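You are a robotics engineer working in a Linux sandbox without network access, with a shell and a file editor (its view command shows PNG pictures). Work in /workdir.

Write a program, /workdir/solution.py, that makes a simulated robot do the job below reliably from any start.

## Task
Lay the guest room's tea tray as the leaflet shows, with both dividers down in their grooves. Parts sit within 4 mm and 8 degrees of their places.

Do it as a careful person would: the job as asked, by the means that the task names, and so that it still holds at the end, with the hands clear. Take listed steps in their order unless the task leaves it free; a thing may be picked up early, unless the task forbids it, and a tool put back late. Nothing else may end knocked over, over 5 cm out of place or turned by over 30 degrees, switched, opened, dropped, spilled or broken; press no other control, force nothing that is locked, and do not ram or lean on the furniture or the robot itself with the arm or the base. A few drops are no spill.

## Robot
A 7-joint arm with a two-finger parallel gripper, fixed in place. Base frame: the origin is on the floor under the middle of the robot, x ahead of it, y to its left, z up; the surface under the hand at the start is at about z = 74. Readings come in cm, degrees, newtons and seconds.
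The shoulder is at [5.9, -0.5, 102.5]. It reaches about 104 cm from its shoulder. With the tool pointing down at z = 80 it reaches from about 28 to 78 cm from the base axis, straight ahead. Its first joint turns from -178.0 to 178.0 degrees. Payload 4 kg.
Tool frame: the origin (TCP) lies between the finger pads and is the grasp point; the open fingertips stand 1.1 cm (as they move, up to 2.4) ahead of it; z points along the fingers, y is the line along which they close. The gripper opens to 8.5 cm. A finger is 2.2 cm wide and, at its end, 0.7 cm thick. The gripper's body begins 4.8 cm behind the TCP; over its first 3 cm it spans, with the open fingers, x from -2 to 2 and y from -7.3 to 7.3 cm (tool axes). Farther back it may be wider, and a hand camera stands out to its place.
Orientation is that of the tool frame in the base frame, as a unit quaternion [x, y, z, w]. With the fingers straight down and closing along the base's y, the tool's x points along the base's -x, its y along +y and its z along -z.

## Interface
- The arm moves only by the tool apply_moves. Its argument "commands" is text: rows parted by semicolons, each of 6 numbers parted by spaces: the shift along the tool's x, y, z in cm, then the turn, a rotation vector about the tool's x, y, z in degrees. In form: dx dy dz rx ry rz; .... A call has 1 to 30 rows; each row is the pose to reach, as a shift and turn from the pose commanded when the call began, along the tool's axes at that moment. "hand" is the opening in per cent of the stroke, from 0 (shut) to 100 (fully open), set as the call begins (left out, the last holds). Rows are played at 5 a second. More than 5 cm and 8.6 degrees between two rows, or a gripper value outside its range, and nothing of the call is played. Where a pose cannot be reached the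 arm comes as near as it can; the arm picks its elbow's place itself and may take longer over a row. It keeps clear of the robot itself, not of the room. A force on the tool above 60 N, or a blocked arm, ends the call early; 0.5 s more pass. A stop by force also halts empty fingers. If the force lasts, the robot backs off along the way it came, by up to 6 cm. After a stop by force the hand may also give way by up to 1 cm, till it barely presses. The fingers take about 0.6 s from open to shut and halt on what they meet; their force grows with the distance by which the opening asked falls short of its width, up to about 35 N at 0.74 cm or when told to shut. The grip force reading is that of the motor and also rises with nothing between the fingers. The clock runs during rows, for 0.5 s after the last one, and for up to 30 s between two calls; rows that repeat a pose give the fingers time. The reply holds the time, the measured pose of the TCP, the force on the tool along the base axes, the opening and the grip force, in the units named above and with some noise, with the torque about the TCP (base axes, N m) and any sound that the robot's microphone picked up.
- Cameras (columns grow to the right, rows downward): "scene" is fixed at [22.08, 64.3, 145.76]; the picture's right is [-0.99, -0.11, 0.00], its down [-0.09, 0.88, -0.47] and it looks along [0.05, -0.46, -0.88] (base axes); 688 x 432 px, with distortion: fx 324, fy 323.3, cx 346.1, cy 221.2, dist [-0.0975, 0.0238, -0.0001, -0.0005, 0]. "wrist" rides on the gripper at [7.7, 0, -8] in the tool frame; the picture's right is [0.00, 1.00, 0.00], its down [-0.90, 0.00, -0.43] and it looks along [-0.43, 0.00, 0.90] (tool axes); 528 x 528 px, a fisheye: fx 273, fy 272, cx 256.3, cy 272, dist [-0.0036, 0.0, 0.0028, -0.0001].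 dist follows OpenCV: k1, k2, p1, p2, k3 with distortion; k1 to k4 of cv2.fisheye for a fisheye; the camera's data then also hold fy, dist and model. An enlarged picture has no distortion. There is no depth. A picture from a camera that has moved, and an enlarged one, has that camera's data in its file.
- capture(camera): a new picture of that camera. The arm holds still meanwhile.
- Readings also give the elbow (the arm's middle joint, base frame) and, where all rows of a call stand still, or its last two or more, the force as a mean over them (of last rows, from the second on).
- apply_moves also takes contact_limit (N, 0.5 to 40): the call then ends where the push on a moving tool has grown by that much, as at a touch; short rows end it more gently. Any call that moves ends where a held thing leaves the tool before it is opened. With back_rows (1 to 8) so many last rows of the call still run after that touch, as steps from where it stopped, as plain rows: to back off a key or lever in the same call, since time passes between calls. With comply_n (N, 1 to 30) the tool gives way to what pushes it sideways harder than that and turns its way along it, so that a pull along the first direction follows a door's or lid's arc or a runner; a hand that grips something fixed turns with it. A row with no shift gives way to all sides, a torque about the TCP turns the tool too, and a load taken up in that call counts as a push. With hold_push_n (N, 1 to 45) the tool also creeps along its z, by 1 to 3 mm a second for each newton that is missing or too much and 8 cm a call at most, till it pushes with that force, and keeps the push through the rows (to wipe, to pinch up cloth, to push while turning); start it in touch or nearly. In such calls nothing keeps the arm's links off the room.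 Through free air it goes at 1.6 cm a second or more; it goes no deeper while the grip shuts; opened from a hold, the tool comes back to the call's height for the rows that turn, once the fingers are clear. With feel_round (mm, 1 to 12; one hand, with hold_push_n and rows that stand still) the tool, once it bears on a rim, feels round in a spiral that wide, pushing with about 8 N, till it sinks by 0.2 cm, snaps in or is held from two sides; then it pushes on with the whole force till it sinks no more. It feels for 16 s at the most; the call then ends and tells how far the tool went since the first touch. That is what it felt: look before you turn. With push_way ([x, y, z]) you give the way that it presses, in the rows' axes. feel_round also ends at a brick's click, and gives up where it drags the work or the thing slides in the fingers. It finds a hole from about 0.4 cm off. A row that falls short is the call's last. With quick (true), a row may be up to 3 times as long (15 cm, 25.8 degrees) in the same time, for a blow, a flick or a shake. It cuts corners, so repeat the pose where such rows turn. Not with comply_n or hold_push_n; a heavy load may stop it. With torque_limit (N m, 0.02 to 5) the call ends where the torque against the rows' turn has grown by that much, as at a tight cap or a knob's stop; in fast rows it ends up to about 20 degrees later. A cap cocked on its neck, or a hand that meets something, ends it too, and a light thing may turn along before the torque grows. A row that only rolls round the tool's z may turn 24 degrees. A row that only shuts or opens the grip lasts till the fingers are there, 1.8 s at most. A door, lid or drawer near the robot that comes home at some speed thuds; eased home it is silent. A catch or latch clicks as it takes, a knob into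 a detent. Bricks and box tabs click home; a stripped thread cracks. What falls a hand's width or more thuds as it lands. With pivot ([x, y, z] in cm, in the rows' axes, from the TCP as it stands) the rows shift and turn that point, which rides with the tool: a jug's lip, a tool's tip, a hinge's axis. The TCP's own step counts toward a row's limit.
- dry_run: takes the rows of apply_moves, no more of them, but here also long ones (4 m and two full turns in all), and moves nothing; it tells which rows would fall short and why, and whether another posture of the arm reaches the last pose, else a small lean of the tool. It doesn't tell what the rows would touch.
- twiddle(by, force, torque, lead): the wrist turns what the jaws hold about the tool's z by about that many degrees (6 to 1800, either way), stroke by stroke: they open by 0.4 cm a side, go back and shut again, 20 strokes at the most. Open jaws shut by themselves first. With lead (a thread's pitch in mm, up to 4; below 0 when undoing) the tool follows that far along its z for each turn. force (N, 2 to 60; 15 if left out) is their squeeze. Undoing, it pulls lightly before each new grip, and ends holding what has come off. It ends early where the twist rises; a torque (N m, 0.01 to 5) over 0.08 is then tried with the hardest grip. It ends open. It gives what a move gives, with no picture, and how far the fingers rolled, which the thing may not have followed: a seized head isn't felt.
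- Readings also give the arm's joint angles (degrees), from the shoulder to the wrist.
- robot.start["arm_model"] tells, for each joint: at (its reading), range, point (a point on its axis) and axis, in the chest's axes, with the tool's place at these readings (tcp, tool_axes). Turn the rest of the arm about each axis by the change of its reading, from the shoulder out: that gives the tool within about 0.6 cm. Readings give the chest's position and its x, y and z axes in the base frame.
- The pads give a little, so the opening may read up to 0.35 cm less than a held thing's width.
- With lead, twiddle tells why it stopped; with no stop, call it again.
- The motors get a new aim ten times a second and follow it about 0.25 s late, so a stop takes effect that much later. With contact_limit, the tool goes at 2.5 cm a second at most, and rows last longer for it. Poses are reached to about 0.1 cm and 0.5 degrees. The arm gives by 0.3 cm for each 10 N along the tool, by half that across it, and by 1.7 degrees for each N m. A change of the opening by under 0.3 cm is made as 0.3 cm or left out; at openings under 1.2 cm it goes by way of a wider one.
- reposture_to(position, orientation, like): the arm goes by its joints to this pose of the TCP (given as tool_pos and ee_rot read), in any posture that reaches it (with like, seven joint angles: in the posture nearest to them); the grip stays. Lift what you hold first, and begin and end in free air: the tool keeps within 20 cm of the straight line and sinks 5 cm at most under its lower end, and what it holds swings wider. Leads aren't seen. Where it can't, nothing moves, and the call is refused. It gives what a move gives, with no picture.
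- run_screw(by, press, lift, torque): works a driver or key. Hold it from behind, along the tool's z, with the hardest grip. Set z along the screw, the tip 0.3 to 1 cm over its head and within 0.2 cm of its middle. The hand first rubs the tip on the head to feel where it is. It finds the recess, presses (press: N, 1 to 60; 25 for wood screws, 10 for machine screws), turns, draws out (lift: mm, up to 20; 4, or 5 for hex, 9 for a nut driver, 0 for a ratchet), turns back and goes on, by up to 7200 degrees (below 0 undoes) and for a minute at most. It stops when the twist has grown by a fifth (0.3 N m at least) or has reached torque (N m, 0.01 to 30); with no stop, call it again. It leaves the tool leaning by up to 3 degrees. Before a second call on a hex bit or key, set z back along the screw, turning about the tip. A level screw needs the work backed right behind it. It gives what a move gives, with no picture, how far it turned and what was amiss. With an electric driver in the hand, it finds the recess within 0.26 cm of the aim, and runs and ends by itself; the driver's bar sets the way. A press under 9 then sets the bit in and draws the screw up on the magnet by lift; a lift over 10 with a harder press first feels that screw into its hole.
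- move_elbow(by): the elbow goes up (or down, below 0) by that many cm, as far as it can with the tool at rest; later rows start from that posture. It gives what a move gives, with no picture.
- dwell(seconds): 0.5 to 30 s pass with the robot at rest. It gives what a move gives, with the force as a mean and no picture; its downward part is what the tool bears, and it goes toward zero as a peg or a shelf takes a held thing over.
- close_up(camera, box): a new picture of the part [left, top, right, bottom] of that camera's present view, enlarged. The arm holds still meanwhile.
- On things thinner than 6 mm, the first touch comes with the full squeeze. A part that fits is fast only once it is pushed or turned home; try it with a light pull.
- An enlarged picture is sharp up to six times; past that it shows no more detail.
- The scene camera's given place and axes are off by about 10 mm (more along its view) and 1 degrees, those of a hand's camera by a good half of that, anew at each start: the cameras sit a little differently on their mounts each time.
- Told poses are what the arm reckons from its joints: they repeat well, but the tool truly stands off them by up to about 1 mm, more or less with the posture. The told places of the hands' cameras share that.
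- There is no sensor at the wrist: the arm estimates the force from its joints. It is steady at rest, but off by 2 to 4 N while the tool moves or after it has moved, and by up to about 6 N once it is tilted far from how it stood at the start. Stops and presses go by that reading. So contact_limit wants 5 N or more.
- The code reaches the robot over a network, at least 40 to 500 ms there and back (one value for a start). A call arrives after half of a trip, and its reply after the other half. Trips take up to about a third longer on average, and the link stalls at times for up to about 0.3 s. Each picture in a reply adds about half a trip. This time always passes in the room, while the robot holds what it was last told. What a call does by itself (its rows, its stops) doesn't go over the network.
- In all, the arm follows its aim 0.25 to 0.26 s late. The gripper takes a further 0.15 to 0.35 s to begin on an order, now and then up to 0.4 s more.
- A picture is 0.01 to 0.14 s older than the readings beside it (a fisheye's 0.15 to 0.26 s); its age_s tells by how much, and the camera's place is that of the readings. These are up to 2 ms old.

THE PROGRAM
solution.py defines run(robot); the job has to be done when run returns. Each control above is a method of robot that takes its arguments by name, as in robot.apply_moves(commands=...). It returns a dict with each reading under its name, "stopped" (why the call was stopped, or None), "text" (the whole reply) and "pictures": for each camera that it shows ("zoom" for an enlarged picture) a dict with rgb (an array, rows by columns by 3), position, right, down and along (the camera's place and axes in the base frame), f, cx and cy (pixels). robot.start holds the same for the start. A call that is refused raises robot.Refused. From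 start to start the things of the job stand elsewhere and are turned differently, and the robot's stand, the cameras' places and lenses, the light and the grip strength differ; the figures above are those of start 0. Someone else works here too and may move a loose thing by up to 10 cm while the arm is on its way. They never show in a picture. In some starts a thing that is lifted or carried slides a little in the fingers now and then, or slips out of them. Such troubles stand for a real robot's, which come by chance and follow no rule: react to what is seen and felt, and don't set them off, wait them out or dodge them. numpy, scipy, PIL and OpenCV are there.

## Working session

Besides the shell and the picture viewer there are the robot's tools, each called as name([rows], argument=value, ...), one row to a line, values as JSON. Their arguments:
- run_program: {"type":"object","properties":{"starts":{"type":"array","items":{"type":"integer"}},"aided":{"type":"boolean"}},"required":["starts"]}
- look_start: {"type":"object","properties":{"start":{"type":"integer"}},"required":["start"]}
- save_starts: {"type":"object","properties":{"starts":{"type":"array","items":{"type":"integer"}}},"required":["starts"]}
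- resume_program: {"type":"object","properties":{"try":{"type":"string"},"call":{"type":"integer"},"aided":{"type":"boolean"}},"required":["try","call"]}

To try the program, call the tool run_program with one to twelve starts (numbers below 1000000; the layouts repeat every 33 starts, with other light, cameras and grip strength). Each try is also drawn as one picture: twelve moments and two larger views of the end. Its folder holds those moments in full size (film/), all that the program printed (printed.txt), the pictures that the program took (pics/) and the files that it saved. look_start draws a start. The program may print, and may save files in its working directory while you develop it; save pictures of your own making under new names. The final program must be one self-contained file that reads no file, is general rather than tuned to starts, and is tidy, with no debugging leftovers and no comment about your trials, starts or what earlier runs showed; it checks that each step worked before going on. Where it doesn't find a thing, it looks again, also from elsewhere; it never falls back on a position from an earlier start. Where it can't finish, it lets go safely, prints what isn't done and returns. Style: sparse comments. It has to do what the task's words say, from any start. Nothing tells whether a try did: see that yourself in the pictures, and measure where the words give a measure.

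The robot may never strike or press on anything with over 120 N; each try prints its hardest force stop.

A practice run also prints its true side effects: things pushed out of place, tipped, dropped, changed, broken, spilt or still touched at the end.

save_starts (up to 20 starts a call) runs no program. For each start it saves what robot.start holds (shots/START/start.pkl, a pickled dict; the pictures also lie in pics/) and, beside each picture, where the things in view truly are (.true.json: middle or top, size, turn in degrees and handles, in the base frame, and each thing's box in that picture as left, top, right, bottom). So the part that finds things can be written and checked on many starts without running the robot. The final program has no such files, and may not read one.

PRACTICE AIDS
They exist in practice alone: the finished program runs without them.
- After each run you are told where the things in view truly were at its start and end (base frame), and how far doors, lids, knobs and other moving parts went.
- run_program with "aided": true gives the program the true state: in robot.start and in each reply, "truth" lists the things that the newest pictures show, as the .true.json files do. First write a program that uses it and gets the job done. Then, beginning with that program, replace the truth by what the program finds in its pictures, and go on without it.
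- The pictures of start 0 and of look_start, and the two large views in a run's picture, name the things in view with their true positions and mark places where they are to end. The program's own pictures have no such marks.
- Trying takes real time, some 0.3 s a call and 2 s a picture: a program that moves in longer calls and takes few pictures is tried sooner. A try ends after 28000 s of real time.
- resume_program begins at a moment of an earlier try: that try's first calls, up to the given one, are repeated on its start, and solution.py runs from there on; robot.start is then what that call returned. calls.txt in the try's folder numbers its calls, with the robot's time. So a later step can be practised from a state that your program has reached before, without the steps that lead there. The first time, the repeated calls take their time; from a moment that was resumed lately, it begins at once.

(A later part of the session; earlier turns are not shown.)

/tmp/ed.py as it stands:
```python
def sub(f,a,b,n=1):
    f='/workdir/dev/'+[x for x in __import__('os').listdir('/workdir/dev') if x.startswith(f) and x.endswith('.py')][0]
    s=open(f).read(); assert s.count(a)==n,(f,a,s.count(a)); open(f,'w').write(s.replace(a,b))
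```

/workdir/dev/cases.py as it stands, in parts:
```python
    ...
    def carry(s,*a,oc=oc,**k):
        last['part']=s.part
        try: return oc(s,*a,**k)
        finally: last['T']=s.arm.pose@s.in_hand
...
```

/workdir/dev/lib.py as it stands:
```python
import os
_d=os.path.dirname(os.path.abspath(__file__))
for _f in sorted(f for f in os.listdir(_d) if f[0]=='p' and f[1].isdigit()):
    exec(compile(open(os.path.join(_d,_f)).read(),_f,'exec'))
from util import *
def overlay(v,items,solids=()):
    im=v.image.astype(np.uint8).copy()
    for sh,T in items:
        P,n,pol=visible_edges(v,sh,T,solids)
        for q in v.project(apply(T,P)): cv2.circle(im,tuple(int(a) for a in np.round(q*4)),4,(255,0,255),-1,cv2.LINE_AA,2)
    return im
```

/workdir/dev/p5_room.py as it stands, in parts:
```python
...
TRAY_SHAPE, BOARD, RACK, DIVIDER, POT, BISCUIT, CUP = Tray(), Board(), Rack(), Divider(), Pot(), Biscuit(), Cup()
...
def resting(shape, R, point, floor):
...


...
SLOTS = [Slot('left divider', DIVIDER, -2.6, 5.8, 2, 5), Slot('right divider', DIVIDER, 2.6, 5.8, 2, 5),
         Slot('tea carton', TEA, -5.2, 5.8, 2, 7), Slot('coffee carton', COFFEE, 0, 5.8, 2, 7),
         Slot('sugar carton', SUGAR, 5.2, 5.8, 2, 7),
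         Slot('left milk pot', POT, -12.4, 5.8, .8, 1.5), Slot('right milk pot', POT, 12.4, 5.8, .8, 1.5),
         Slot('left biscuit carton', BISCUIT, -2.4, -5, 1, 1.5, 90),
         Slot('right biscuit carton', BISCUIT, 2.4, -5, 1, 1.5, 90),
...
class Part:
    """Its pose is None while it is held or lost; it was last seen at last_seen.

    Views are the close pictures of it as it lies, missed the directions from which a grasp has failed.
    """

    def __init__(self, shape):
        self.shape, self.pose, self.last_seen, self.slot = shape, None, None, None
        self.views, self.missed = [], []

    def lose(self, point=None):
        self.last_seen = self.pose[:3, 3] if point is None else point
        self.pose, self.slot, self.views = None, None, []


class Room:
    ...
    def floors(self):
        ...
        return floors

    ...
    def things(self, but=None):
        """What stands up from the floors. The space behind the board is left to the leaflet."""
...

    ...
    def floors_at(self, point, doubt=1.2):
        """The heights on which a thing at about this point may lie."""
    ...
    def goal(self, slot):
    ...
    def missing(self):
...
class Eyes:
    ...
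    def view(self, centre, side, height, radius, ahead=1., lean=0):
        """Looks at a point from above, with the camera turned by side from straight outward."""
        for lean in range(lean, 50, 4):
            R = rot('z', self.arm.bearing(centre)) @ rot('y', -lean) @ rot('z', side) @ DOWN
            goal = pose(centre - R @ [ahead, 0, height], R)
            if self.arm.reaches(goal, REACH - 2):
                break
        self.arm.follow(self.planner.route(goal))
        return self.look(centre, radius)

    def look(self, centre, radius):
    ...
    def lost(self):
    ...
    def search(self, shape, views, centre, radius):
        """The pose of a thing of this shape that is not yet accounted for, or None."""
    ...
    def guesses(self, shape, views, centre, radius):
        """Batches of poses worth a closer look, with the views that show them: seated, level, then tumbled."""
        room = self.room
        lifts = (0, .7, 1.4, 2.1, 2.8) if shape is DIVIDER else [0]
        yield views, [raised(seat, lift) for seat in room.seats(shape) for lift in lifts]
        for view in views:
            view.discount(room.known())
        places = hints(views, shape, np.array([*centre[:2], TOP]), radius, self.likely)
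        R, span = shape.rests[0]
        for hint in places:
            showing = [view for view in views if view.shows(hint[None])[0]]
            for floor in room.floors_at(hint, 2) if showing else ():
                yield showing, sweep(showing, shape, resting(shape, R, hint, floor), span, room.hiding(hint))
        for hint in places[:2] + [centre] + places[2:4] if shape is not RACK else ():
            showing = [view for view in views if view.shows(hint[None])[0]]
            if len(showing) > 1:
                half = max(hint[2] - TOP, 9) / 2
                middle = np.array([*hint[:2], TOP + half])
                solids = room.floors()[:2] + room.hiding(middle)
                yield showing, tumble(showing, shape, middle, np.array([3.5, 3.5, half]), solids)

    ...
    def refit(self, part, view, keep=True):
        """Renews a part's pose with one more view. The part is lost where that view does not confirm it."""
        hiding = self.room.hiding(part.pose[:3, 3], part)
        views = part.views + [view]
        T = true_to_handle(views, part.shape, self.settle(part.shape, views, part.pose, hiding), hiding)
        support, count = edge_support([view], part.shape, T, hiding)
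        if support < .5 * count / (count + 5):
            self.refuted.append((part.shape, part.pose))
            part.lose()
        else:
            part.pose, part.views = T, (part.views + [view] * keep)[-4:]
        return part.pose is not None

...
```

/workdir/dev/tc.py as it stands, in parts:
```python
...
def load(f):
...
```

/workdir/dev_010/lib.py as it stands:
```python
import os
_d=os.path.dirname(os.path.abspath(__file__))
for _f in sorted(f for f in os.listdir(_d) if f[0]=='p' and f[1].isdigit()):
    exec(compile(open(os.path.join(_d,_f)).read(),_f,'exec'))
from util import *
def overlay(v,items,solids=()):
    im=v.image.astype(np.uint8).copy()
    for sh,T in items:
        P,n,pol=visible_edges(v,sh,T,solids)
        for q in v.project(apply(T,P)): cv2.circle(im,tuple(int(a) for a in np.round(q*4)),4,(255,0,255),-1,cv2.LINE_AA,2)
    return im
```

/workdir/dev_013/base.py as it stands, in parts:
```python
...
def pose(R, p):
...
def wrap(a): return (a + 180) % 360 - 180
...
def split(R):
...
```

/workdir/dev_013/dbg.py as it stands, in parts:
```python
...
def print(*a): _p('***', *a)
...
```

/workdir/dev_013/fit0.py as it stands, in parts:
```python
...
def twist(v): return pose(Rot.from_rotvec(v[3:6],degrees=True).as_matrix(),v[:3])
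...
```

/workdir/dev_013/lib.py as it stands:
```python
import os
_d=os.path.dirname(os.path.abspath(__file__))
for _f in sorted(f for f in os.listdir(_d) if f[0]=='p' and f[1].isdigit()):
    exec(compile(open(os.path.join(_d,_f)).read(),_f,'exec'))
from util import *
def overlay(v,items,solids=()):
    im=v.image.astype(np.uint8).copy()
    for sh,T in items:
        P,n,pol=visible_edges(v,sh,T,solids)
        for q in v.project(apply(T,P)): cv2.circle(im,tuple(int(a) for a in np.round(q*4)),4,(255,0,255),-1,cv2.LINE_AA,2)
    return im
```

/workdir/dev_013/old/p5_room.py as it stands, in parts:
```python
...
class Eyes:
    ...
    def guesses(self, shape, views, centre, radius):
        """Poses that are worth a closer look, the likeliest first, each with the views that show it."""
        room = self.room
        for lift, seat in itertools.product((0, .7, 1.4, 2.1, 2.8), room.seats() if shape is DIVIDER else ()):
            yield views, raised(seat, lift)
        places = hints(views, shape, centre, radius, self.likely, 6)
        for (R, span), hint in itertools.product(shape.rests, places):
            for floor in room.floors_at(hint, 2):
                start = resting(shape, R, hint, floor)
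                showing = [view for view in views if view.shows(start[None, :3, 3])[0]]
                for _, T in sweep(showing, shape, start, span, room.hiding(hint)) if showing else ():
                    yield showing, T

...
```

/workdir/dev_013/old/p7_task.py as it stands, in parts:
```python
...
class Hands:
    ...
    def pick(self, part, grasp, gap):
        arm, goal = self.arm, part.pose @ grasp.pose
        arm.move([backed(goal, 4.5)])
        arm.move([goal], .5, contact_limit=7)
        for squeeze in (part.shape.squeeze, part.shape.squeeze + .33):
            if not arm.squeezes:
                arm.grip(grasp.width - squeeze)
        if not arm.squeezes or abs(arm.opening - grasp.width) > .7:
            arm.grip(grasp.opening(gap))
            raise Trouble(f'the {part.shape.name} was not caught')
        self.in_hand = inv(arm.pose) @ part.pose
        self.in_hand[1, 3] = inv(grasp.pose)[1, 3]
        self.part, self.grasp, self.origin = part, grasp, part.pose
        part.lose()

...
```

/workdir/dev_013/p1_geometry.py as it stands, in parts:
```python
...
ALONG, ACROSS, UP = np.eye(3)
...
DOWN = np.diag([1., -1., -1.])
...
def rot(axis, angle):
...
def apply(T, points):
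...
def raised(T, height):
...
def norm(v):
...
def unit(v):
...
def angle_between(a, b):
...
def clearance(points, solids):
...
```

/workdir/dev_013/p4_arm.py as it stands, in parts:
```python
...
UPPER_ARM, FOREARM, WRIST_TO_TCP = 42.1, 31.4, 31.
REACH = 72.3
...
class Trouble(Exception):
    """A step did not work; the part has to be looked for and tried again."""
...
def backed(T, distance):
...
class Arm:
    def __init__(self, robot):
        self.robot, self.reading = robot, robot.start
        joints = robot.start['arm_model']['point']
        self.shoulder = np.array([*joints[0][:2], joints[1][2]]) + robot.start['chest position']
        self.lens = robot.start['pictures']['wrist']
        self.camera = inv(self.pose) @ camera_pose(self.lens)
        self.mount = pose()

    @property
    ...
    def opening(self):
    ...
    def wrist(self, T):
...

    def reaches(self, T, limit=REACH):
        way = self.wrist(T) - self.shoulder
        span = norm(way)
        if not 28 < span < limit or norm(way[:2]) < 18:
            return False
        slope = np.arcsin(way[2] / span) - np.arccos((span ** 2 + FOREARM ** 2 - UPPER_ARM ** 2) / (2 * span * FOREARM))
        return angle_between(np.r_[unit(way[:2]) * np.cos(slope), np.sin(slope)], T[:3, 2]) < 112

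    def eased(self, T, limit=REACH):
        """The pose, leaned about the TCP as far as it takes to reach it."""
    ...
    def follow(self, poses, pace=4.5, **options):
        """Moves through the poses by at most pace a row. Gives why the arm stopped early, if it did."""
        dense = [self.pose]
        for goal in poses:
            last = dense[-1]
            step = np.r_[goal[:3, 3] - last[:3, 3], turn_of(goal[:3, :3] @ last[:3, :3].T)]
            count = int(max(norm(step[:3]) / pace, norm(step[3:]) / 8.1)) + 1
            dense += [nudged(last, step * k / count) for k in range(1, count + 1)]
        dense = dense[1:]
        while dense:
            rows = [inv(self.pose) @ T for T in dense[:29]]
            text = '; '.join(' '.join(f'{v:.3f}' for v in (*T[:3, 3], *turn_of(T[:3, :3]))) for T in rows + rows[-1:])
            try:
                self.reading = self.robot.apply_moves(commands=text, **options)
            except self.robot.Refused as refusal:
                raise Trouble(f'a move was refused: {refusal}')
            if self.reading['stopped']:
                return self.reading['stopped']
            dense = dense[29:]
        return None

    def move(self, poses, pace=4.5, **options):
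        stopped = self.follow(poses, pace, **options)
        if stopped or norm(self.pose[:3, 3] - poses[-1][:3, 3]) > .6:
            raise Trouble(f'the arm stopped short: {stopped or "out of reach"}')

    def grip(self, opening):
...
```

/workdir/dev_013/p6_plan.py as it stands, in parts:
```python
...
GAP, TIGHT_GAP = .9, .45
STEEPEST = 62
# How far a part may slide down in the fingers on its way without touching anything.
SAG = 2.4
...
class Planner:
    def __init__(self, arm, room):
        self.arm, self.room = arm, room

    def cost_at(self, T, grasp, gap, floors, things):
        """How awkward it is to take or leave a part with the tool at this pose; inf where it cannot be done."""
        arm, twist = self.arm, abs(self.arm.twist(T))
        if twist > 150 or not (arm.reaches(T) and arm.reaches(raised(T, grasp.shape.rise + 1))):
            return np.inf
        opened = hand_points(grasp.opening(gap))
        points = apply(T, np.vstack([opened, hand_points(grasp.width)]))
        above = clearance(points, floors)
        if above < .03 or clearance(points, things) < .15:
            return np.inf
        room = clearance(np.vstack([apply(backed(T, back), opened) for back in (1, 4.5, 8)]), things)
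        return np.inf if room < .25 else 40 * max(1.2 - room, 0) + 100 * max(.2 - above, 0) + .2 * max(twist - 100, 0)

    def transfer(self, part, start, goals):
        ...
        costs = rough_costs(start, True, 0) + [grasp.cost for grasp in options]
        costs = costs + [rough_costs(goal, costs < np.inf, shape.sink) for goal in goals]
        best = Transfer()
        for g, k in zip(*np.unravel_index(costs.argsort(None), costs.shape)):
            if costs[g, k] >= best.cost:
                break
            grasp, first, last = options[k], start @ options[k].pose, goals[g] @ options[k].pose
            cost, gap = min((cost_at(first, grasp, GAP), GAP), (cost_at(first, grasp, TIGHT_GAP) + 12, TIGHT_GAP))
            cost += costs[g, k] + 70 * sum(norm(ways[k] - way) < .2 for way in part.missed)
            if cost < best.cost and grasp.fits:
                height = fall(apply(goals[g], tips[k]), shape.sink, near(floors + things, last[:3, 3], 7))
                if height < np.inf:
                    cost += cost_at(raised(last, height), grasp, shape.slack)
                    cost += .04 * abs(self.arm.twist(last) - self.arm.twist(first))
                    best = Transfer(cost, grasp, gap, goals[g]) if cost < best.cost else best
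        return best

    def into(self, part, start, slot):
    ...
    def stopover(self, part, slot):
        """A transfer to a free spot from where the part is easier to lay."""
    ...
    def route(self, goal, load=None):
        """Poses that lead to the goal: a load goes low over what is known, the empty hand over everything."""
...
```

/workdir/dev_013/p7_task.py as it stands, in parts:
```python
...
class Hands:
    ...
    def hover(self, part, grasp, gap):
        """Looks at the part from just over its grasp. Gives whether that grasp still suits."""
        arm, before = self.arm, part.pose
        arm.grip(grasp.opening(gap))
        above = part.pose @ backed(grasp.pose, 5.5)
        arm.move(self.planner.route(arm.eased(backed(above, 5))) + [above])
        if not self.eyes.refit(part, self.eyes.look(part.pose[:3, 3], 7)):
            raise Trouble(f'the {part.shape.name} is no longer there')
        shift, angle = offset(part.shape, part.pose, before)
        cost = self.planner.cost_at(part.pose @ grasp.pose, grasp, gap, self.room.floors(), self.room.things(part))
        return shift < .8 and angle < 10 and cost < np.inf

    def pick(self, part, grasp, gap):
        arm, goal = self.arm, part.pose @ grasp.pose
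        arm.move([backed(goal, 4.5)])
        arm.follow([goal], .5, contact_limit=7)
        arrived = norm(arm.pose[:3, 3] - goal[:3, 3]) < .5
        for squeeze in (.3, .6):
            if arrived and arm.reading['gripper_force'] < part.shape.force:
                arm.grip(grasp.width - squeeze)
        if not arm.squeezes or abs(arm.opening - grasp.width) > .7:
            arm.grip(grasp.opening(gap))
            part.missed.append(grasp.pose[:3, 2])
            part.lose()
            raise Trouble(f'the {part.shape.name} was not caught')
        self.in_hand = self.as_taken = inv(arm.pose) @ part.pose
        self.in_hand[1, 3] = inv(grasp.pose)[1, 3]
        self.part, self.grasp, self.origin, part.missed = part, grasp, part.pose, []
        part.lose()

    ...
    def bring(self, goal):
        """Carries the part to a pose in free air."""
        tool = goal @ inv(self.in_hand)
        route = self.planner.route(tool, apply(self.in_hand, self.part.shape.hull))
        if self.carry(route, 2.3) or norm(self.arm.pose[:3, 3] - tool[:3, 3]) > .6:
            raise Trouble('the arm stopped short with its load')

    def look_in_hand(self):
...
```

View /tmp/a.png

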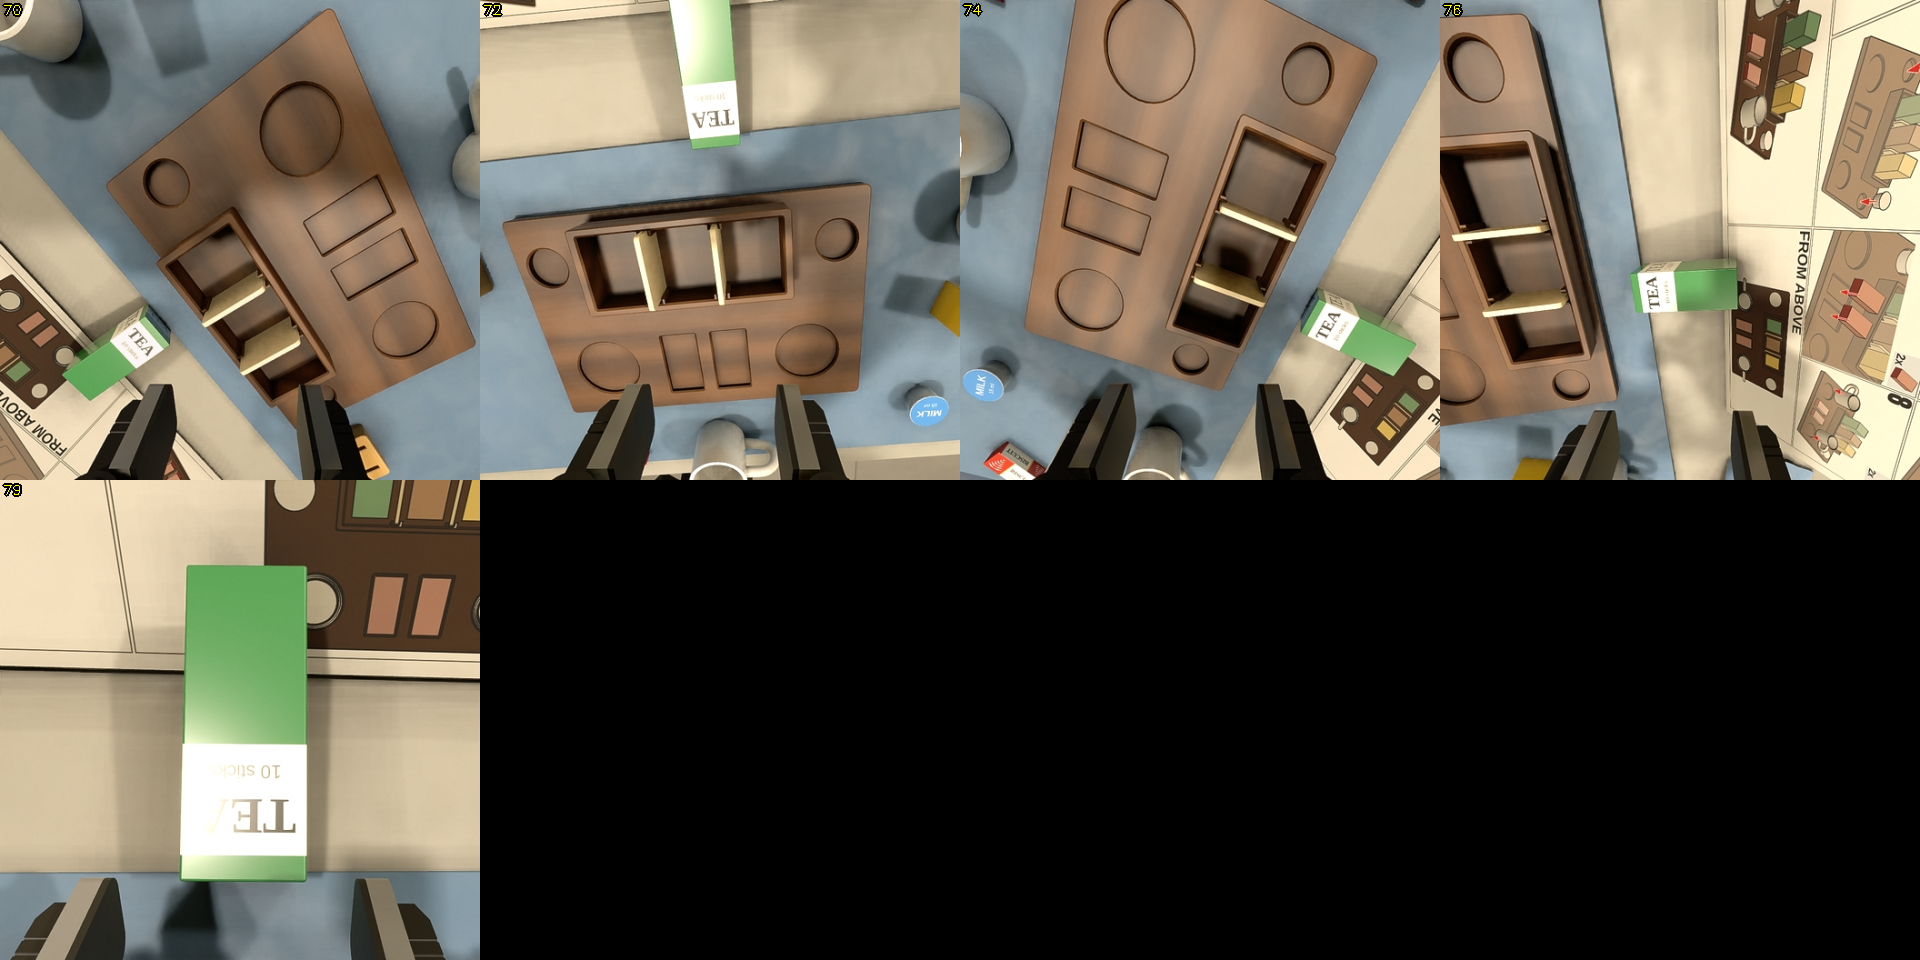

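```bash
cd /workdir; cat > /tmp/e3.py <<'EOF'
import sys,re; sys.path.insert(0,'/tmp')
from ed import sub
sub('p5','''        R, span = shape.rests[0]
        for hint in places:
''','''        for (R, span), hint in itertools.product(shape.rests, places):
''')
sub('p4','''    def reaches(self, T, limit=REACH):
        way = self.wrist(T) - self.shoulder
        span = norm(way)
        if not 28 < span < limit or norm(way[:2]) < 18:
            return False
        slope = np.arcsin(way[2] / span) - np.arccos((span ** 2 + FOREARM ** 2 - UPPER_ARM ** 2) / (2 * span * FOREARM))
        return angle_between(np.r_[unit(way[:2]) * np.cos(slope), np.sin(slope)], T[:3, 2]) < 112
''','''    def posture(self, T):
        """The joint angles that reach this pose with the elbow on top."""
        way = self.wrist(T) - self.shoulder
        span, bearing = norm(way), self.bearing(self.wrist(T))
        sides = np.array([UPPER_ARM, FOREARM])
        bends = np.degrees(np.arccos(np.clip((span ** 2 + sides ** 2 - sides[::-1] ** 2) / (2 * span * sides), -1, 1)))
        upper, fore = angle_between(way, UP) + bends * [-1, 1]
        hand = (rot('z', bearing) @ rot('y', fore)).T @ T[:3, :3]
        roll, spin = np.degrees(np.arctan2([hand[1, 2], hand[2, 1]], [hand[0, 2], -hand[2, 0]]))
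        return np.array([bearing, upper, 0, fore - upper, -roll, angle_between(hand[:, 2], UP), wrap(180 - spin)])

    def reaches(self, T, limit=REACH):
        """Whether the arm gets there without stretching straight or flipping its wrist."""
        way = self.wrist(T) - self.shoulder
        if not 28 < norm(way) < limit or norm(way[:2]) < 18:
            return False
        roll, bend = self.posture(T)[4:6]
        return bend < 112 and np.cos(np.radians(roll)) * np.sin(np.radians(bend)) > .15
''')
EOF
python3 /tmp/e3.py; cat > /tmp/po.py <<'EOF'
import sys; sys.path.insert(0,'/workdir/dev')
from offline import *
for run in sys.argv[1:]:
    L=pickle.load(open(f'/workdir/runs/{run}/log.pkl','rb'))
    class R: start=L[0][2]
    arm=Arm(R); n=0; J=[]
    for nme,kw,r in L:
        if 'tool_pos' in r:
            arm.reading=r; q=np.array(r['joint angles']); J.append(q); p=arm.posture(arm.pose)
            if abs(q[2])<6 and angle_between(arm.pose[:3,2],-UP)>12 and n<4: n+=1; print(q,p.round(1),'%.0f'%arm.twist(arm.pose))
    J=np.array(J); print(run,'min',J.min(0),'max',J.max(0))
EOF
python3 /tmp/po.py 013_start0 013_start3 013_start7 013_start14 013_start11 012_start0 012_start3 012_start14 010_start5 010_start6
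```

```text
[ -4.6  66.6  -1.7  53.7 -26.7  95.3 -35.7] [ -3.9  66.6   0.   53.7 -28.   95.7 -35.2] -42
[ -7.2  70.3  -1.4  33.8 -26.7 111.2 -40.4] [ -6.8  70.3   0.   33.7 -27.9 111.5 -40.2] -38
[ -6.1  74.3  -0.9  35.5 -27.7 105.3 -39.8] [ -5.7  74.3   0.   35.4 -28.5 105.4 -39.7] -41
[ -5.8  73.7  -1.   38.1 -27.7 103.3 -39.1] [ -5.4  73.8   0.   37.8 -28.5 103.7 -39. ] -41
013_start0 min [  -7.8   -1.9  -59.4   33.8  -36.    29.1 -132.6] max [ 96.4  75.3  50.9 128.7  47.7 111.2 142.1]
013_start3 min [  16.9    3.3  -18.7   18.3  -54.8   33.8 -105.4] max [106.2  79.3  76.3 123.9  16.6 113.1 141.6]
[ 44.4  10.4  -2.7 114.8   0.8  34.6  -0.4] [ 4.700e+01  1.030e+01  0.000e+00  1.148e+02 -0.000e+00  3.470e+01
  1.000e-01] 0
013_start7 min [   3.5   10.4  -32.4   22.4  -48.2   17.  -124.5] max [ 93.2  82.   50.5 114.8  21.2 103.4 144. ]
[ 69.1  76.    3.3  18.3   9.1 116.4 -23.9] [ 68.8  76.3   0.   17.9  11.9 116.6 -24.6] -27
[ 58.   72.2   4.3  26.2  -9.6 110.9  -6.7] [ 57.3  72.4   0.   25.8  -6.1 110.9  -8. ] -7
[ 63.3  75.9   2.4  15.8   1.1 117.4 -13.7] [ 63.2  76.1   0.   15.1   3.2 117.7 -14.4] -15
[ 63.4  75.3   2.3  15.8   1.1 117.6 -13.8] [ 63.2  75.8   0.   14.7   3.1 118.2 -14.3] -15
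013_start14 min [ -42.8    9.3  -91.6   15.8  -18.6   23.2 -142.1] max [101.4  76.2  26.4 124.6  74.4 118.4 135.1]
[ 35.7  44.3  -1.9 113.4  10.3 -23.3  -3. ] [  37.1   44.3    0.   113.5 -167.7   23.7  174.2] 8
[ 36.2  45.4  -1.5 111.8   9.9 -22.5  -2.8] [  37.5   45.4    0.   111.9 -168.4   22.8  174.8] 7
[ 36.6  48.4  -1.4 108.3   9.7 -21.8  -2.7] [  37.7   48.3    0.   108.4 -168.9   22.1  175. ] 7
[ 36.7  48.3  -1.3 108.5   9.5 -22.2  -2.7] [  37.8   48.3    0.   108.5 -169.1   22.4  175.2] 7
013_start11 min [ -20.4    3.3  -33.    36.2  -66.3  -27.7 -113.1] max [100.4  70.7  79.6 125.4  18.1  99.1 146.6]
012_start0 min [  -7.8   -1.9  -46.5   37.4  -31.9   30.4 -132.9] max [ 79.5  69.2  35.6 128.3  38.3  90.3 142.1]
012_start3 min [  10.5    3.2  -15.    34.1  -53.     9.2 -105.3] max [110.3  72.5  69.2 123.9  12.8  97.6 141.3]
012_start14 min [ -42.8    9.3  -91.6   29.5  -11.8   23.2 -141.5] max [ 71.2  69.2  16.5 124.   46.9  95.4 135.1]
010_start5 min [ -28.2    5.9  -73.3   21.6  -31.4   24.2 -149.4] max [103.4  76.5  45.2 128.7  62.3 107.7 140.9]
[ 20.5  39.8   1.9 120.7 -34.1 -19.2  16.3] [  19.4   39.8    0.   120.6  143.1   19.9 -160.6] -20
[ 22.   39.9   3.1 120.5 -35.1 -19.1  16.8] [  20.    39.9    0.   120.4  140.3   20.2 -158. ] -20
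[ 19.3  42.8   0.2 120.6 -32.1 -22.1  15. ] [  19.4   42.8    0.   120.6  147.3   22.1 -164.5] -19
[ 19.3  43.8  -0.3 120.8 -32.  -23.7  14.2] [  19.8   43.8    0.   120.8  147.8   23.7 -165.9] -20
010_start6 min [  12.7    3.9   -0.7   36.5  -57.7  -23.9 -107. ] max [100.7  69.   65.1 128.3  10.6  95.2 140.2]
```

```bash
cd /workdir; cat > /tmp/e4.py <<'EOF'
import sys,re; sys.path.insert(0,'/tmp')
from ed import sub
sub('p4',"        self.mount = pose()\n","        self.mount, self.fell_short = pose(), False\n")
sub('p4','''            if self.reading['stopped']:
                return self.reading['stopped']
            dense = dense[29:]
''','''            self.fell_short |= 'out of reach' in self.reading['text']
            if self.reading['stopped']:
                return self.reading['stopped']
            dense = dense[29:]
''')
sub('p4','''    def move(self, poses, pace=4.5, **options):
        stopped = self.follow(poses, pace, **options)
        if stopped or norm(self.pose[:3, 3] - poses[-1][:3, 3]) > .6:
            raise Trouble(f'the arm stopped short: {stopped or "out of reach"}')
''','''    def is_at(self, T):
        return norm(self.pose[:3, 3] - T[:3, 3]) < .55

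    def untangle(self):
        """After falling short or flipping its wrist, the arm takes up its usual posture again, high up."""
        if self.fell_short or self.reading['joint angles'][5] < 0:
            R = rot('z', self.bearing(self.pose[:3, 3]))
            high = pose(self.shoulder + R @ [42, 0, 8], R @ DOWN)
            self.follow([raised(self.pose, max(high[2, 3] - self.pose[2, 3] - 15, 0)), pose(high[:3, 3], self.pose[:3, :3])])
            with contextlib.suppress(self.robot.Refused):
                self.reading = self.robot.reposture_to(
                    position=high[:3, 3].tolist(), orientation=Rotation.from_matrix(high[:3, :3]).as_quat().tolist(),
                    like=self.posture(high).tolist())
            self.fell_short = False
''')
sub('p5','''        self.arm.follow(self.planner.route(goal))
''','''        self.arm.untangle()
        self.arm.follow(self.planner.route(goal))
''')
sub('p5','''    """Its pose is None while it is held or lost; it was last seen at last_seen.

    Views are the close pictures of it as it lies, missed the directions from which a grasp has failed.
    """

    def __init__(self, shape):
        self.shape, self.pose, self.last_seen, self.slot = shape, None, None, None
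        self.views, self.missed = [], []
''','''    """Its pose is None while it is held or lost. Views are the close pictures of it as it lies."""

    def __init__(self, shape):
        self.shape, self.pose, self.last_seen, self.slot, self.views = shape, None, None, None, []
''')
sub('p6','''        self.arm, self.room = arm, room

''','''        self.arm, self.room, self.failed = arm, room, []

    def failure(self, tool, message):
        """The trouble met at a pose of the tool; other poses are preferred from now on."""
        self.failed.append(tool)
        return Trouble(message)

''')
sub('p6','''        arm, twist = self.arm, abs(self.arm.twist(T))
        if twist > 150 or not (arm.reaches(T) and arm.reaches(raised(T, grasp.shape.rise + 1))):
            return np.inf
''','''        arm, twist = self.arm, max(abs(self.arm.twist(T)), abs(self.arm.posture(T)[6]))
        if twist > 150 or not all(map(arm.reaches, (T, raised(T, grasp.shape.rise + 1), backed(T, HOVER)))):
            return np.inf
''')
sub('p6','''        return np.inf if room < .25 else 40 * max(1.2 - room, 0) + 100 * max(.2 - above, 0) + .2 * max(twist - 100, 0)
''','''        if room < .25:
            return np.inf
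        failures = sum(norm((T - F)[:2, 3]) < 2.5 and norm((T - F)[:3, :3]).max() < .35 for F in self.failed)
        return 40 * max(1.2 - room, 0) + 100 * max(.2 - above, 0) + .2 * max(twist - 100, 0) + 120 * failures
''')
sub('p6',"            cost += costs[g, k] + 70 * sum(norm(ways[k] - way) < .2 for way in part.missed)\n","            cost += costs[g, k]\n")
sub('p6',"STEEPEST = 62\n","STEEPEST, HOVER = 62, 5.5\n")
sub('p7','''        arm, before = self.arm, part.pose
        arm.grip(grasp.opening(gap))
        above = part.pose @ backed(grasp.pose, 5.5)
        arm.move(self.planner.route(arm.eased(backed(above, 5))) + [above])
        if not self.eyes.refit(part, self.eyes.look(part.pose[:3, 3], 7)):
            raise Trouble(f'the {part.shape.name} is no longer there')
''','''        arm, before, goal = self.arm, part.pose, part.pose @ grasp.pose
        arm.grip(grasp.opening(gap))
        above = backed(goal, HOVER)
        if arm.follow(self.planner.route(arm.eased(backed(above, 5))) + [above]) or not arm.is_at(above):
            raise self.planner.failure(goal, f'the hand does not get to the {part.shape.name}')
        if not self.eyes.refit(part, self.eyes.look(part.pose[:3, 3], 7)):
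            raise self.planner.failure(goal, f'the {part.shape.name} is no longer there')
''')
sub('p7','''        arm.move([backed(goal, 4.5)])
        arm.follow([goal], .5, contact_limit=7)
        arrived = norm(arm.pose[:3, 3] - goal[:3, 3]) < .5
''','''        arm.follow([backed(goal, 4.5)])
        arm.follow([goal], .5, contact_limit=7)
        arrived = arm.is_at(goal)
''')
sub('p7','''            part.missed.append(grasp.pose[:3, 2])
            part.lose()
            raise Trouble(f'the {part.shape.name} was not caught')
''','''            part.lose()
            raise self.planner.failure(goal, f'the {part.shape.name} was not caught')
''')
sub('p7',"self.part, self.grasp, self.origin, part.missed = part, grasp, part.pose, []","self.part, self.grasp, self.origin = part, grasp, part.pose")
sub('p7','''        if self.carry(route, 2.3) or norm(self.arm.pose[:3, 3] - tool[:3, 3]) > .6:
            raise Trouble('the arm stopped short with its load')
''','''        if self.carry(route, 2.3) or not self.arm.is_at(tool):
            raise self.planner.failure(tool, 'the arm stopped short with its load')
''')
EOF
python3 /tmp/e4.py; grep -n "missed\|\.move(" dev/p*.py; cat > /tmp/pl.py <<'EOF'
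import sys; sys.path.insert(0,'/workdir/dev')
from tc import *
import lib
# plans for the recorded drops: how many stages, what leans
def solve(j,part,slot,depth=0):
    p=j.planner; t=time.time(); plan=p.into(part,part.pose,slot); direct=plan.grasp is not None
    if not direct: plan=p.stopover(part,slot)
    if plan.grasp is None: return 'NONE'
    A,B=part.pose@plan.grasp.pose,plan.goal@plan.grasp.pose
    s='%s c%.0f/%.0f lean %.0f %.0f (%.0fs)'%('in' if direct else 'stop',plan.cost,plan.grasp.cost,angle_between(A[:3,2],-UP),angle_between(B[:3,2],-UP),time.time()-t)
    if direct or depth>2: return s
    part.pose=plan.goal; return s+' -> '+solve(j,part,slot,depth+1)
if __name__=='__main__':
  for f in sorted(sum([glob.glob(f'/workdir/dev/cases/*{a}*') for a in sys.argv[1:] or ['']],[])):
    d,j,vs,sh=load(f); r=j.room; T=d.get('new')
    if T is None:
        T=d['new']=j.eyes.search(sh,vs,d['left'][:3,3],17); pickle.dump(d,open(f,'wb'))
    part=next(p for p in r.parts if p.shape is sh and p.pose is None); part.pose=T
    slot=next(s for s in r.missing() if s.shape is sh)
    print(f.split('/')[-1][:-4],sh.name,solve(j,part,slot),flush=True)
EOF
OMP_NUM_THREADS=1 python3 /tmp/pl.py
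```

```text
009_start7_026 divider NONE
010_start2_141 milk pot in c0/0 lean 0 0 (1s)
010_start6_239 cup in c21/0 lean 9 15 (0s)
010_start7_065 tea carton in c2/0 lean 0 0 (0s)
013_start0_029 divider in c126/15 lean 45 45 (0s)
013_start0_126 sugar carton stop c115/0 lean 9 8 (6s) -> in c105/6 lean 45 45 (0s)
013_start0_212 milk pot in c9/8 lean 2 0 (0s)
013_start11_067 tea carton stop c334/26 lean 16 0 (7s) -> stop c96/5 lean 53 38 (5s) -> in c2/0 lean 0 0 (0s)
013_start11_170 coffee carton in c1/0 lean 0 0 (0s)
013_start11_246 milk pot in c131/20 lean 29 53 (0s)
013_start14_029 divider in c54/30 lean 20 15 (0s)
013_start14_086 tea carton stop c151/20 lean 30 60 (5s) -> in c3/0 lean 0 0 (0s)
013_start14_257 cup in c40/0 lean 39 7 (0s)
013_start1_048 divider in c59/30 lean 25 15 (0s)
013_start1_105 coffee carton in c0/0 lean 0 0 (0s)
013_start1_206 milk pot in c115/20 lean 22 60 (0s)
013_start3_067 tea carton stop c148/25 lean 0 0 (9s) -> in c106/6 lean 30 60 (0s)
013_start3_142 coffee carton in c0/0 lean 0 0 (0s)
013_start3_400 cup in c9/8 lean 0 0 (0s)
013_start7_048 divider in c213/90 lean 30 60 (0s)
013_start7_086 tea carton in c98/6 lean 45 45 (0s)
013_start7_239 biscuit carton in c1/0 lean 0 0 (0s)
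```

```bash
cd /workdir; cat > /tmp/pl2.py <<'EOF'
import sys; sys.path.insert(0,'/workdir/dev'); sys.path.insert(0,'/tmp')
from pl import *
rng=np.random.default_rng(int(sys.argv[1])); t0=time.time()
while time.time()-t0<520:
    run=rng.choice(['012_start0','012_start1','012_start3','012_start10','012_start14','012_start11']); 
    cache=globals().setdefault('C',{})
    if run not in cache: g=Log(run); g.L=g.L[:1]; cache[run]=(g,[p.pose for p in g.room.parts])
    g,P=cache[run]; r=g.room; k=rng.choice([0,1,2,3,4,5,6,7,8,9,10])
    for i,p in enumerate(r.parts): p.pose,p.slot=(r.goal(SLOTS[i]),SLOTS[i]) if i<k else (P[i],None)
    part=r.parts[k]; sh=part.shape
    for _ in range(100):
        R=sh.rests[rng.integers(sh is not DIVIDER,len(sh.rests))][0]; t=rng.uniform(0,.6)
        at=(1-t)*P[k][:3,3]+t*r.goal(SLOTS[k])[:3,3]+rng.normal(size=3)*3
        fl=r.floors_at(at,3)
        if len(fl)>1: continue
        T=resting(sh,rot('z',rng.uniform(0,360))@R,at,fl.pop())
        if clearance(apply(T,sh.hull),r.things(part))>.1 and clearance(apply(T,sh.hull),r.floors())>-.05: break
    part.pose=T
    print(run,sh.name,fmt(T,r.tray),solve(g.job,part,SLOTS[k]),flush=True)
EOF
(OMP_NUM_THREADS=1 python3 /tmp/pl2.py 1 > /tmp/p1.log 2>&1 &); OMP_NUM_THREADS=1 timeout 570 python3 /tmp/pl2.py 2 > /tmp/p2.log 2>&1; cat /tmp/p1.log /tmp/p2.log | wc -l; cat /tmp/p1.log /tmp/p2.log | cut -d' ' -f2- | sort | grep -v "\] in c[0-9]\{1,2\}/" | awk 'NR%2==0 || /NONE/' | cut -c1-190
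```

```text
203
UserWarning: Gimbal lock detected. Setting third angle to zero since it is not possible to uniquely determine all angles.
biscuit carton [-1.84 -14.92 3.11 | 135.8 90.0 0.0] stop c105/5 lean 45 45 (4s) -> in c2/0 lean 0 0 (0s)
biscuit carton [-19.06 -8.20 3.11 | -142.7 90.0 0.0] stop c106/5 lean 38 53 (3s) -> in c3/0 lean 0 0 (0s)
biscuit carton [-22.68 7.94 3.50 | 90.0 0.0 -168.7] stop c295/10 lean 0 0 (4s) -> in c282/180 lean 60 30 (0s)
biscuit carton [-30.73 5.75 3.10 | -2.2 90.0 0.0] stop c121/5 lean 38 53 (7s) -> in c25/0 lean 0 0 (0s)
biscuit carton [-5.05 -14.54 1.51 | 90.0 0.0 149.2] in c351/210 lean 38 53 (0s)
biscuit carton [-7.97 -16.27 1.49 | 90.0 0.0 28.5] in c320/210 lean 45 45 (0s)
biscuit carton [0.43 -5.65 4.60 | 83.2 90.0 0.0] stop c301/0 lean 0 0 (16s) -> stop c100/0 lean 60 30 (8s) -> in c3/0 lean 0 0 (0s)
biscuit carton [0.77 -13.61 3.10 | 31.6 90.0 0.0] stop c124/5 lean 53 38 (7s) -> in c24/0 lean 0 0 (0s)
biscuit carton [17.74 -9.35 3.10 | 167.7 90.0 0.0] stop c104/5 lean 53 38 (5s) -> in c2/0 lean 0 0 (0s)
biscuit carton [18.99 -6.80 3.10 | -83.8 90.0 0.0] stop c145/10 lean 30 60 (3s) -> in c25/0 lean 0 0 (0s)
biscuit carton [19.90 -8.96 3.10 | 0.6 90.0 0.0] stop c103/5 lean 53 38 (7s) -> in c2/0 lean 0 0 (0s)
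biscuit carton [21.40 -10.64 1.50 | 90.0 0.0 77.7] stop c252/155 lean 38 53 (5s) -> in c0/0 lean 0 0 (0s)
biscuit carton [23.57 -8.22 3.10 | 69.8 90.0 0.0] stop c120/5 lean 38 53 (6s) -> in c25/0 lean 0 0 (0s)
biscuit carton [24.40 -7.87 1.50 | 90.0 0.0 -178.2] stop c294/10 lean 0 0 (5s) -> in c282/180 lean 60 30 (0s)
biscuit carton [26.73 -8.36 3.09 | -25.4 90.0 0.0] stop c138/10 lean 30 60 (3s) -> in c25/0 lean 0 0 (0s)
biscuit carton [27.91 -5.97 3.09 | -72.3 90.0 0.0] stop c301/0 lean 0 0 (15s) -> stop c124/5 lean 45 45 (6s) -> in c25/0 lean 0 0 (0s)
biscuit carton [29.19 -9.64 1.50 | 90.0 0.0 16.8] in c276/180 lean 53 38 (0s)
biscuit carton [30.28 -10.75 3.11 | 27.7 90.0 0.0] stop c120/0 lean 60 30 (10s) -> in c24/0 lean 0 0 (0s)
biscuit carton [32.04 -8.95 3.10 | 7.1 90.0 0.0] stop c117/5 lean 38 53 (6s) -> in c24/0 lean 0 0 (0s)
coffee carton [-10.67 -5.80 3.80 | 90.0 0.0 -63.1] stop c100/5 lean 38 53 (5s) -> in c3/0 lean 0 0 (0s)
coffee carton [-21.68 -1.29 1.70 | 54.8 90.0 0.0] stop c151/36 lean 30 60 (1s) -> in c1/0 lean 0 0 (0s)
coffee carton [-22.65 -10.27 2.31 | 90.0 0.0 -136.0] stop c151/41 lean 30 60 (1s) -> in c3/0 lean 0 0 (0s)
coffee carton [-24.30 -10.73 4.39 | -180.0 0.0 77.8] stop c206/6 lean 45 45 (7s) -> in c99/6 lean 45 45 (0s)
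coffee carton [-27.37 -1.63 2.31 | 90.0 0.0 -21.7] stop c101/5 lean 45 45 (4s) -> in c3/0 lean 0 0 (0s)
coffee carton [-28.46 -10.73 4.39 | 180.0 0.0 18.5] stop c197/0 lean 53 38 (14s) -> in c100/6 lean 45 45 (0s)
coffee carton [-31.78 -8.98 2.29 | 90.0 0.0 -45.1] stop c99/5 lean 45 45 (3s) -> in c3/0 lean 0 0 (0s)
coffee carton [-33.98 4.00 4.40 | -180.0 0.0 105.3] stop c423/30 lean 38 53 (17s) -> stop c105/5 lean 38 53 (4s) -> in c3/0 lean 0 0 (0s)
coffee carton [-6.56 -4.15 3.80 | 90.0 0.0 149.4] stop c159/20 lean 30 60 (2s) -> in c3/0 lean 0 0 (0s)
cup [-18.66 -9.91 3.21 | -90.0 25.0 105.8] stop c119/11 lean 48 45 (3s) -> in c5/0 lean 0 0 (0s)
cup [-19.35 -3.26 3.20 | 90.0 25.0 145.8] NONE
cup [-19.95 -7.15 3.20 | 90.0 25.0 -163.0] stop c157/23 lean 42 53 (1s) -> in c1/0 lean 0 0 (0s)
cup [-21.44 -7.64 3.20 | -90.0 25.0 154.3] stop c344/27 lean 5 5 (5s) -> stop c115/11 lean 55 38 (3s) -> in c5/0 lean 0 0 (0s)
cup [-26.15 -0.02 3.20 | 90.0 25.0 -31.1] stop c111/11 lean 55 38 (3s) -> in c0/0 lean 0 0 (0s)
cup [-4.55 -14.47 3.21 | 90.0 25.0 -127.3] stop c349/27 lean 5 5 (6s) -> stop c113/11 lean 48 45 (3s) -> in c4/0 lean 0 0 (0s)
cup [11.22 -4.68 4.70 | 90.0 25.0 75.0] stop c114/11 lean 55 38 (3s) -> in c3/0 lean 0 0 (0s)
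cup [18.95 4.90 3.20 | 90.0 25.0 101.2] stop c153/11 lean 20 20 (4s) -> in c112/11 lean 55 38 (0s)
cup [2.00 -14.02 3.19 | -90.0 25.0 -64.4] stop c372/27 lean 5 5 (5s) -> stop c108/11 lean 55 38 (3s) -> in c1/0 lean 0 0 (0s)
cup [22.07 8.84 3.19 | 90.0 25.0 -27.3] stop c343/27 lean 5 5 (5s) -> stop c108/11 lean 55 38 (2s) -> in c1/0 lean 0 0 (0s)
cup [22.81 4.07 3.19 | 90.0 25.0 -56.8] stop c127/11 lean 36 60 (2s) -> in c2/0 lean 0 0 (0s)
cup [23.32 0.18 3.20 | 90.0 25.0 -149.1] stop c342/27 lean 5 5 (5s) -> stop c111/11 lean 55 38 (2s) -> in c3/0 lean 0 0 (0s)
cup [24.19 9.79 3.20 | 90.0 25.0 46.7] in c119/11 lean 55 38 (0s)
cup [26.02 1.54 3.19 | -90.0 25.0 -20.4] stop c343/27 lean 5 5 (4s) -> stop c111/11 lean 55 38 (3s) -> in c0/0 lean 0 0 (0s)
cup [28.63 3.02 3.21 | -90.0 25.0 -123.4] stop c109/11 lean 55 38 (2s) -> in c0/0 lean 0 0 (0s)
cup [30.20 5.37 3.21 | -90.0 25.0 162.6] stop c118/11 lean 36 60 (1s) -> in c2/0 lean 0 0 (0s)
cup [9.45 -1.91 4.70 | 90.0 25.0 2.8] stop c342/27 lean 5 5 (5s) -> stop c109/11 lean 48 45 (2s) -> in c3/0 lean 0 0 (0s)
divider [-10.59 0.53 1.70 | -38.9 90.0 0.0] in c199/90 lean 45 45 (0s)
divider [-11.45 6.20 1.70 | -172.5 90.0 0.0] in c205/90 lean 38 53 (0s)
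divider [-11.70 5.10 1.70 | -156.6 90.0 0.0] stop c298/90 lean 0 0 (1s) -> in c191/90 lean 53 38 (0s)
divider [-11.82 1.97 1.70 | -102.3 90.0 0.0] stop c313/100 lean 0 0 (2s) -> in c195/90 lean 53 38 (0s)
divider [-11.91 6.16 1.70 | 63.9 90.0 0.0] stop c314/100 lean 0 0 (1s) -> in c195/90 lean 53 38 (0s)
divider [-11.93 3.83 1.70 | -12.8 90.0 0.0] in c206/90 lean 38 53 (0s)
divider [-11.97 3.67 1.70 | -103.5 90.0 0.0] stop c313/100 lean 0 0 (1s) -> in c195/90 lean 53 38 (0s)
divider [-12.04 3.53 1.70 | -5.5 90.0 0.0] in c206/90 lean 38 53 (0s)
divider [-12.09 6.76 1.70 | -79.3 90.0 0.0] stop c312/100 lean 0 0 (2s) -> in c196/90 lean 53 38 (0s)
divider [-12.11 6.14 1.70 | -71.9 90.0 0.0] stop c312/100 lean 0 0 (1s) -> in c195/90 lean 53 38 (0s)
divider [-12.13 6.03 1.70 | 68.1 90.0 0.0] stop c309/100 lean 0 0 (1s) -> in c192/90 lean 53 38 (0s)
divider [-12.15 3.79 1.70 | -179.4 90.0 0.0] in c201/90 lean 45 45 (0s)
divider [-18.08 1.34 0.21 | -11.2 90.0 0.0] NONE
divider [-18.88 0.70 0.20 | 145.2 90.0 0.0] stop c350/90 lean 8 8 (1s) -> in c192/90 lean 53 38 (0s)
divider [-18.95 -0.20 0.21 | -60.3 90.0 0.0] NONE
divider [-20.16 0.07 0.20 | -162.6 90.0 0.0] stop c311/100 lean 0 0 (1s) -> in c195/90 lean 53 38 (0s)
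divider [-20.35 -0.48 0.21 | 9.5 90.0 0.0] NONE
divider [-22.32 6.63 2.20 | 129.5 90.0 0.0] stop c300/90 lean 0 0 (2s) -> in c195/90 lean 53 38 (0s)
divider [-23.00 7.83 2.19 | 5.5 90.0 0.0] in c193/90 lean 53 38 (0s)
divider [-33.18 5.23 0.19 | -72.7 90.0 0.0] in c200/90 lean 38 53 (0s)
divider [-4.88 5.54 2.20 | 142.9 90.0 0.0] NONE
milk pot [-1.27 5.45 3.69 | 0.0 80.0 -25.4] NONE
milk pot [-1.68 5.92 3.25 | 180.0 0.0 -38.5] NONE
milk pot [-11.31 4.95 3.19 | 0.0 80.0 126.8] NONE
milk pot [-12.98 17.69 0.81 | 0.0 80.0 41.5] NONE
milk pot [-22.83 8.15 3.69 | 0.0 80.0 -81.0] in c135/20 lean 29 53 (0s)
milk pot [-23.97 19.69 0.34 | 180.0 0.0 -52.3] NONE
milk pot [-24.10 -3.43 1.68 | 0.0 80.0 100.8] in c108/20 lean 29 53 (0s)
milk pot [-28.17 -2.25 1.24 | -180.0 0.0 -71.7] stop c255/50 lean 45 56 (6s) -> in c96/20 lean 51 30 (0s)
milk pot [-30.05 5.00 1.24 | 180.0 0.0 -84.0] stop c255/50 lean 53 48 (6s) -> in c96/20 lean 51 30 (0s)
milk pot [-32.64 -3.63 1.68 | -0.0 80.0 80.7] in c107/20 lean 29 53 (0s)
milk pot [-34.91 8.92 1.26 | 180.0 0.0 122.1] stop c254/50 lean 53 48 (5s) -> in c98/20 lean 43 38 (0s)
milk pot [-35.86 10.27 1.70 | 0.0 80.0 179.1] stop c124/8 lean 10 10 (4s) -> in c98/20 lean 43 38 (0s)
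milk pot [-4.74 -1.75 2.75 | 180.0 0.0 71.5] stop c274/50 lean 53 48 (5s) -> in c100/20 lean 51 30 (0s)
milk pot [-7.95 17.76 0.37 | 180.0 0.0 157.2] NONE
milk pot [18.57 -7.43 1.25 | 180.0 0.0 142.8] stop c255/50 lean 53 48 (5s) -> in c95/20 lean 43 38 (0s)
milk pot [19.74 -10.56 1.25 | 180.0 0.0 132.8] stop c255/50 lean 53 48 (5s) -> in c99/20 lean 36 45 (0s)
milk pot [20.74 -8.30 1.69 | -0.0 80.0 85.3] stop c116/20 lean 22 60 (1s) -> in c0/0 lean 0 0 (0s)
milk pot [21.20 -7.88 1.25 | -180.0 0.0 -99.9] stop c254/50 lean 53 48 (5s) -> in c95/20 lean 43 38 (0s)
milk pot [21.68 -2.97 1.25 | 180.0 0.0 -1.2] stop c256/50 lean 45 56 (6s) -> in c100/20 lean 29 53 (0s)
milk pot [24.07 -9.23 1.69 | -0.0 80.0 -23.0] in c139/20 lean 29 53 (0s)
milk pot [5.59 -2.62 2.75 | 180.0 0.0 -60.0] stop c256/50 lean 53 48 (6s) -> in c98/20 lean 51 30 (0s)
milk pot [9.60 -6.32 3.19 | -0.0 80.0 -138.7] in c102/20 lean 29 53 (0s)
sugar carton [18.35 -1.28 1.71 | -84.4 90.0 0.0] stop c123/11 lean 0 0 (5s) -> in c99/6 lean 45 45 (0s)
sugar carton [19.18 0.67 2.30 | 90.0 0.0 151.6] stop c306/5 lean 0 0 (8s) -> stop c98/5 lean 53 38 (3s) -> in c2/0 lean 0 0 (0s)
sugar carton [19.35 -0.76 4.41 | 180.0 0.0 106.8] stop c215/15 lean 30 60 (5s) -> in c99/6 lean 45 45 (0s)
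sugar carton [19.78 -0.56 1.69 | 64.9 90.0 0.0] in c105/6 lean 38 53 (0s)
sugar carton [21.03 0.02 4.40 | 180.0 0.0 -177.5] stop c203/6 lean 45 45 (14s) -> in c103/6 lean 30 60 (0s)
sugar carton [21.37 2.14 2.29 | 90.0 0.0 15.5] stop c101/5 lean 30 60 (1s) -> in c3/0 lean 0 0 (0s)
sugar carton [22.34 0.53 2.30 | 90.0 0.0 171.7] stop c139/26 lean 30 60 (1s) -> in c3/0 lean 0 0 (0s)
sugar carton [23.13 -3.65 4.41 | 180.0 0.0 -71.3] stop c214/15 lean 30 60 (6s) -> in c99/6 lean 45 45 (0s)
sugar carton [24.46 -7.88 4.39 | 180.0 0.0 -176.8] stop c206/6 lean 45 45 (11s) -> in c99/6 lean 45 45 (0s)
sugar carton [26.45 0.33 2.31 | 90.0 0.0 -67.0] stop c105/5 lean 30 60 (2s) -> in c3/0 lean 0 0 (0s)
sugar carton [26.86 -1.29 1.71 | 37.1 90.0 0.0] in c106/6 lean 45 45 (0s)
sugar carton [9.37 0.22 5.90 | 180.0 0.0 34.2] stop c231/25 lean 30 60 (3s) -> in c103/6 lean 30 60 (0s)
tea carton [11.11 1.50 5.90 | 180.0 0.0 -65.3] stop c455/30 lean 45 45 (22s) -> stop c128/30 lean 38 53 (4s) -> in c3/0 lean 0 0 (0s)
tea carton [19.10 7.89 4.40 | -180.0 0.0 -105.0] stop c410/11 lean 45 45 (23s) -> stop c105/5 lean 30 60 (2s) -> in c3/0 lean 0 0 (0s)
tea carton [28.14 1.76 2.31 | 90.0 0.0 -78.5] NONE
tea carton [29.65 -4.40 2.30 | 90.0 0.0 -34.1] NONE
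tea carton [32.93 8.23 4.40 | 180.0 0.0 -88.8] stop c425/30 lean 38 53 (19s) -> stop c105/5 lean 38 53 (5s) -> in c3/0 lean 0 0 (0s)
```

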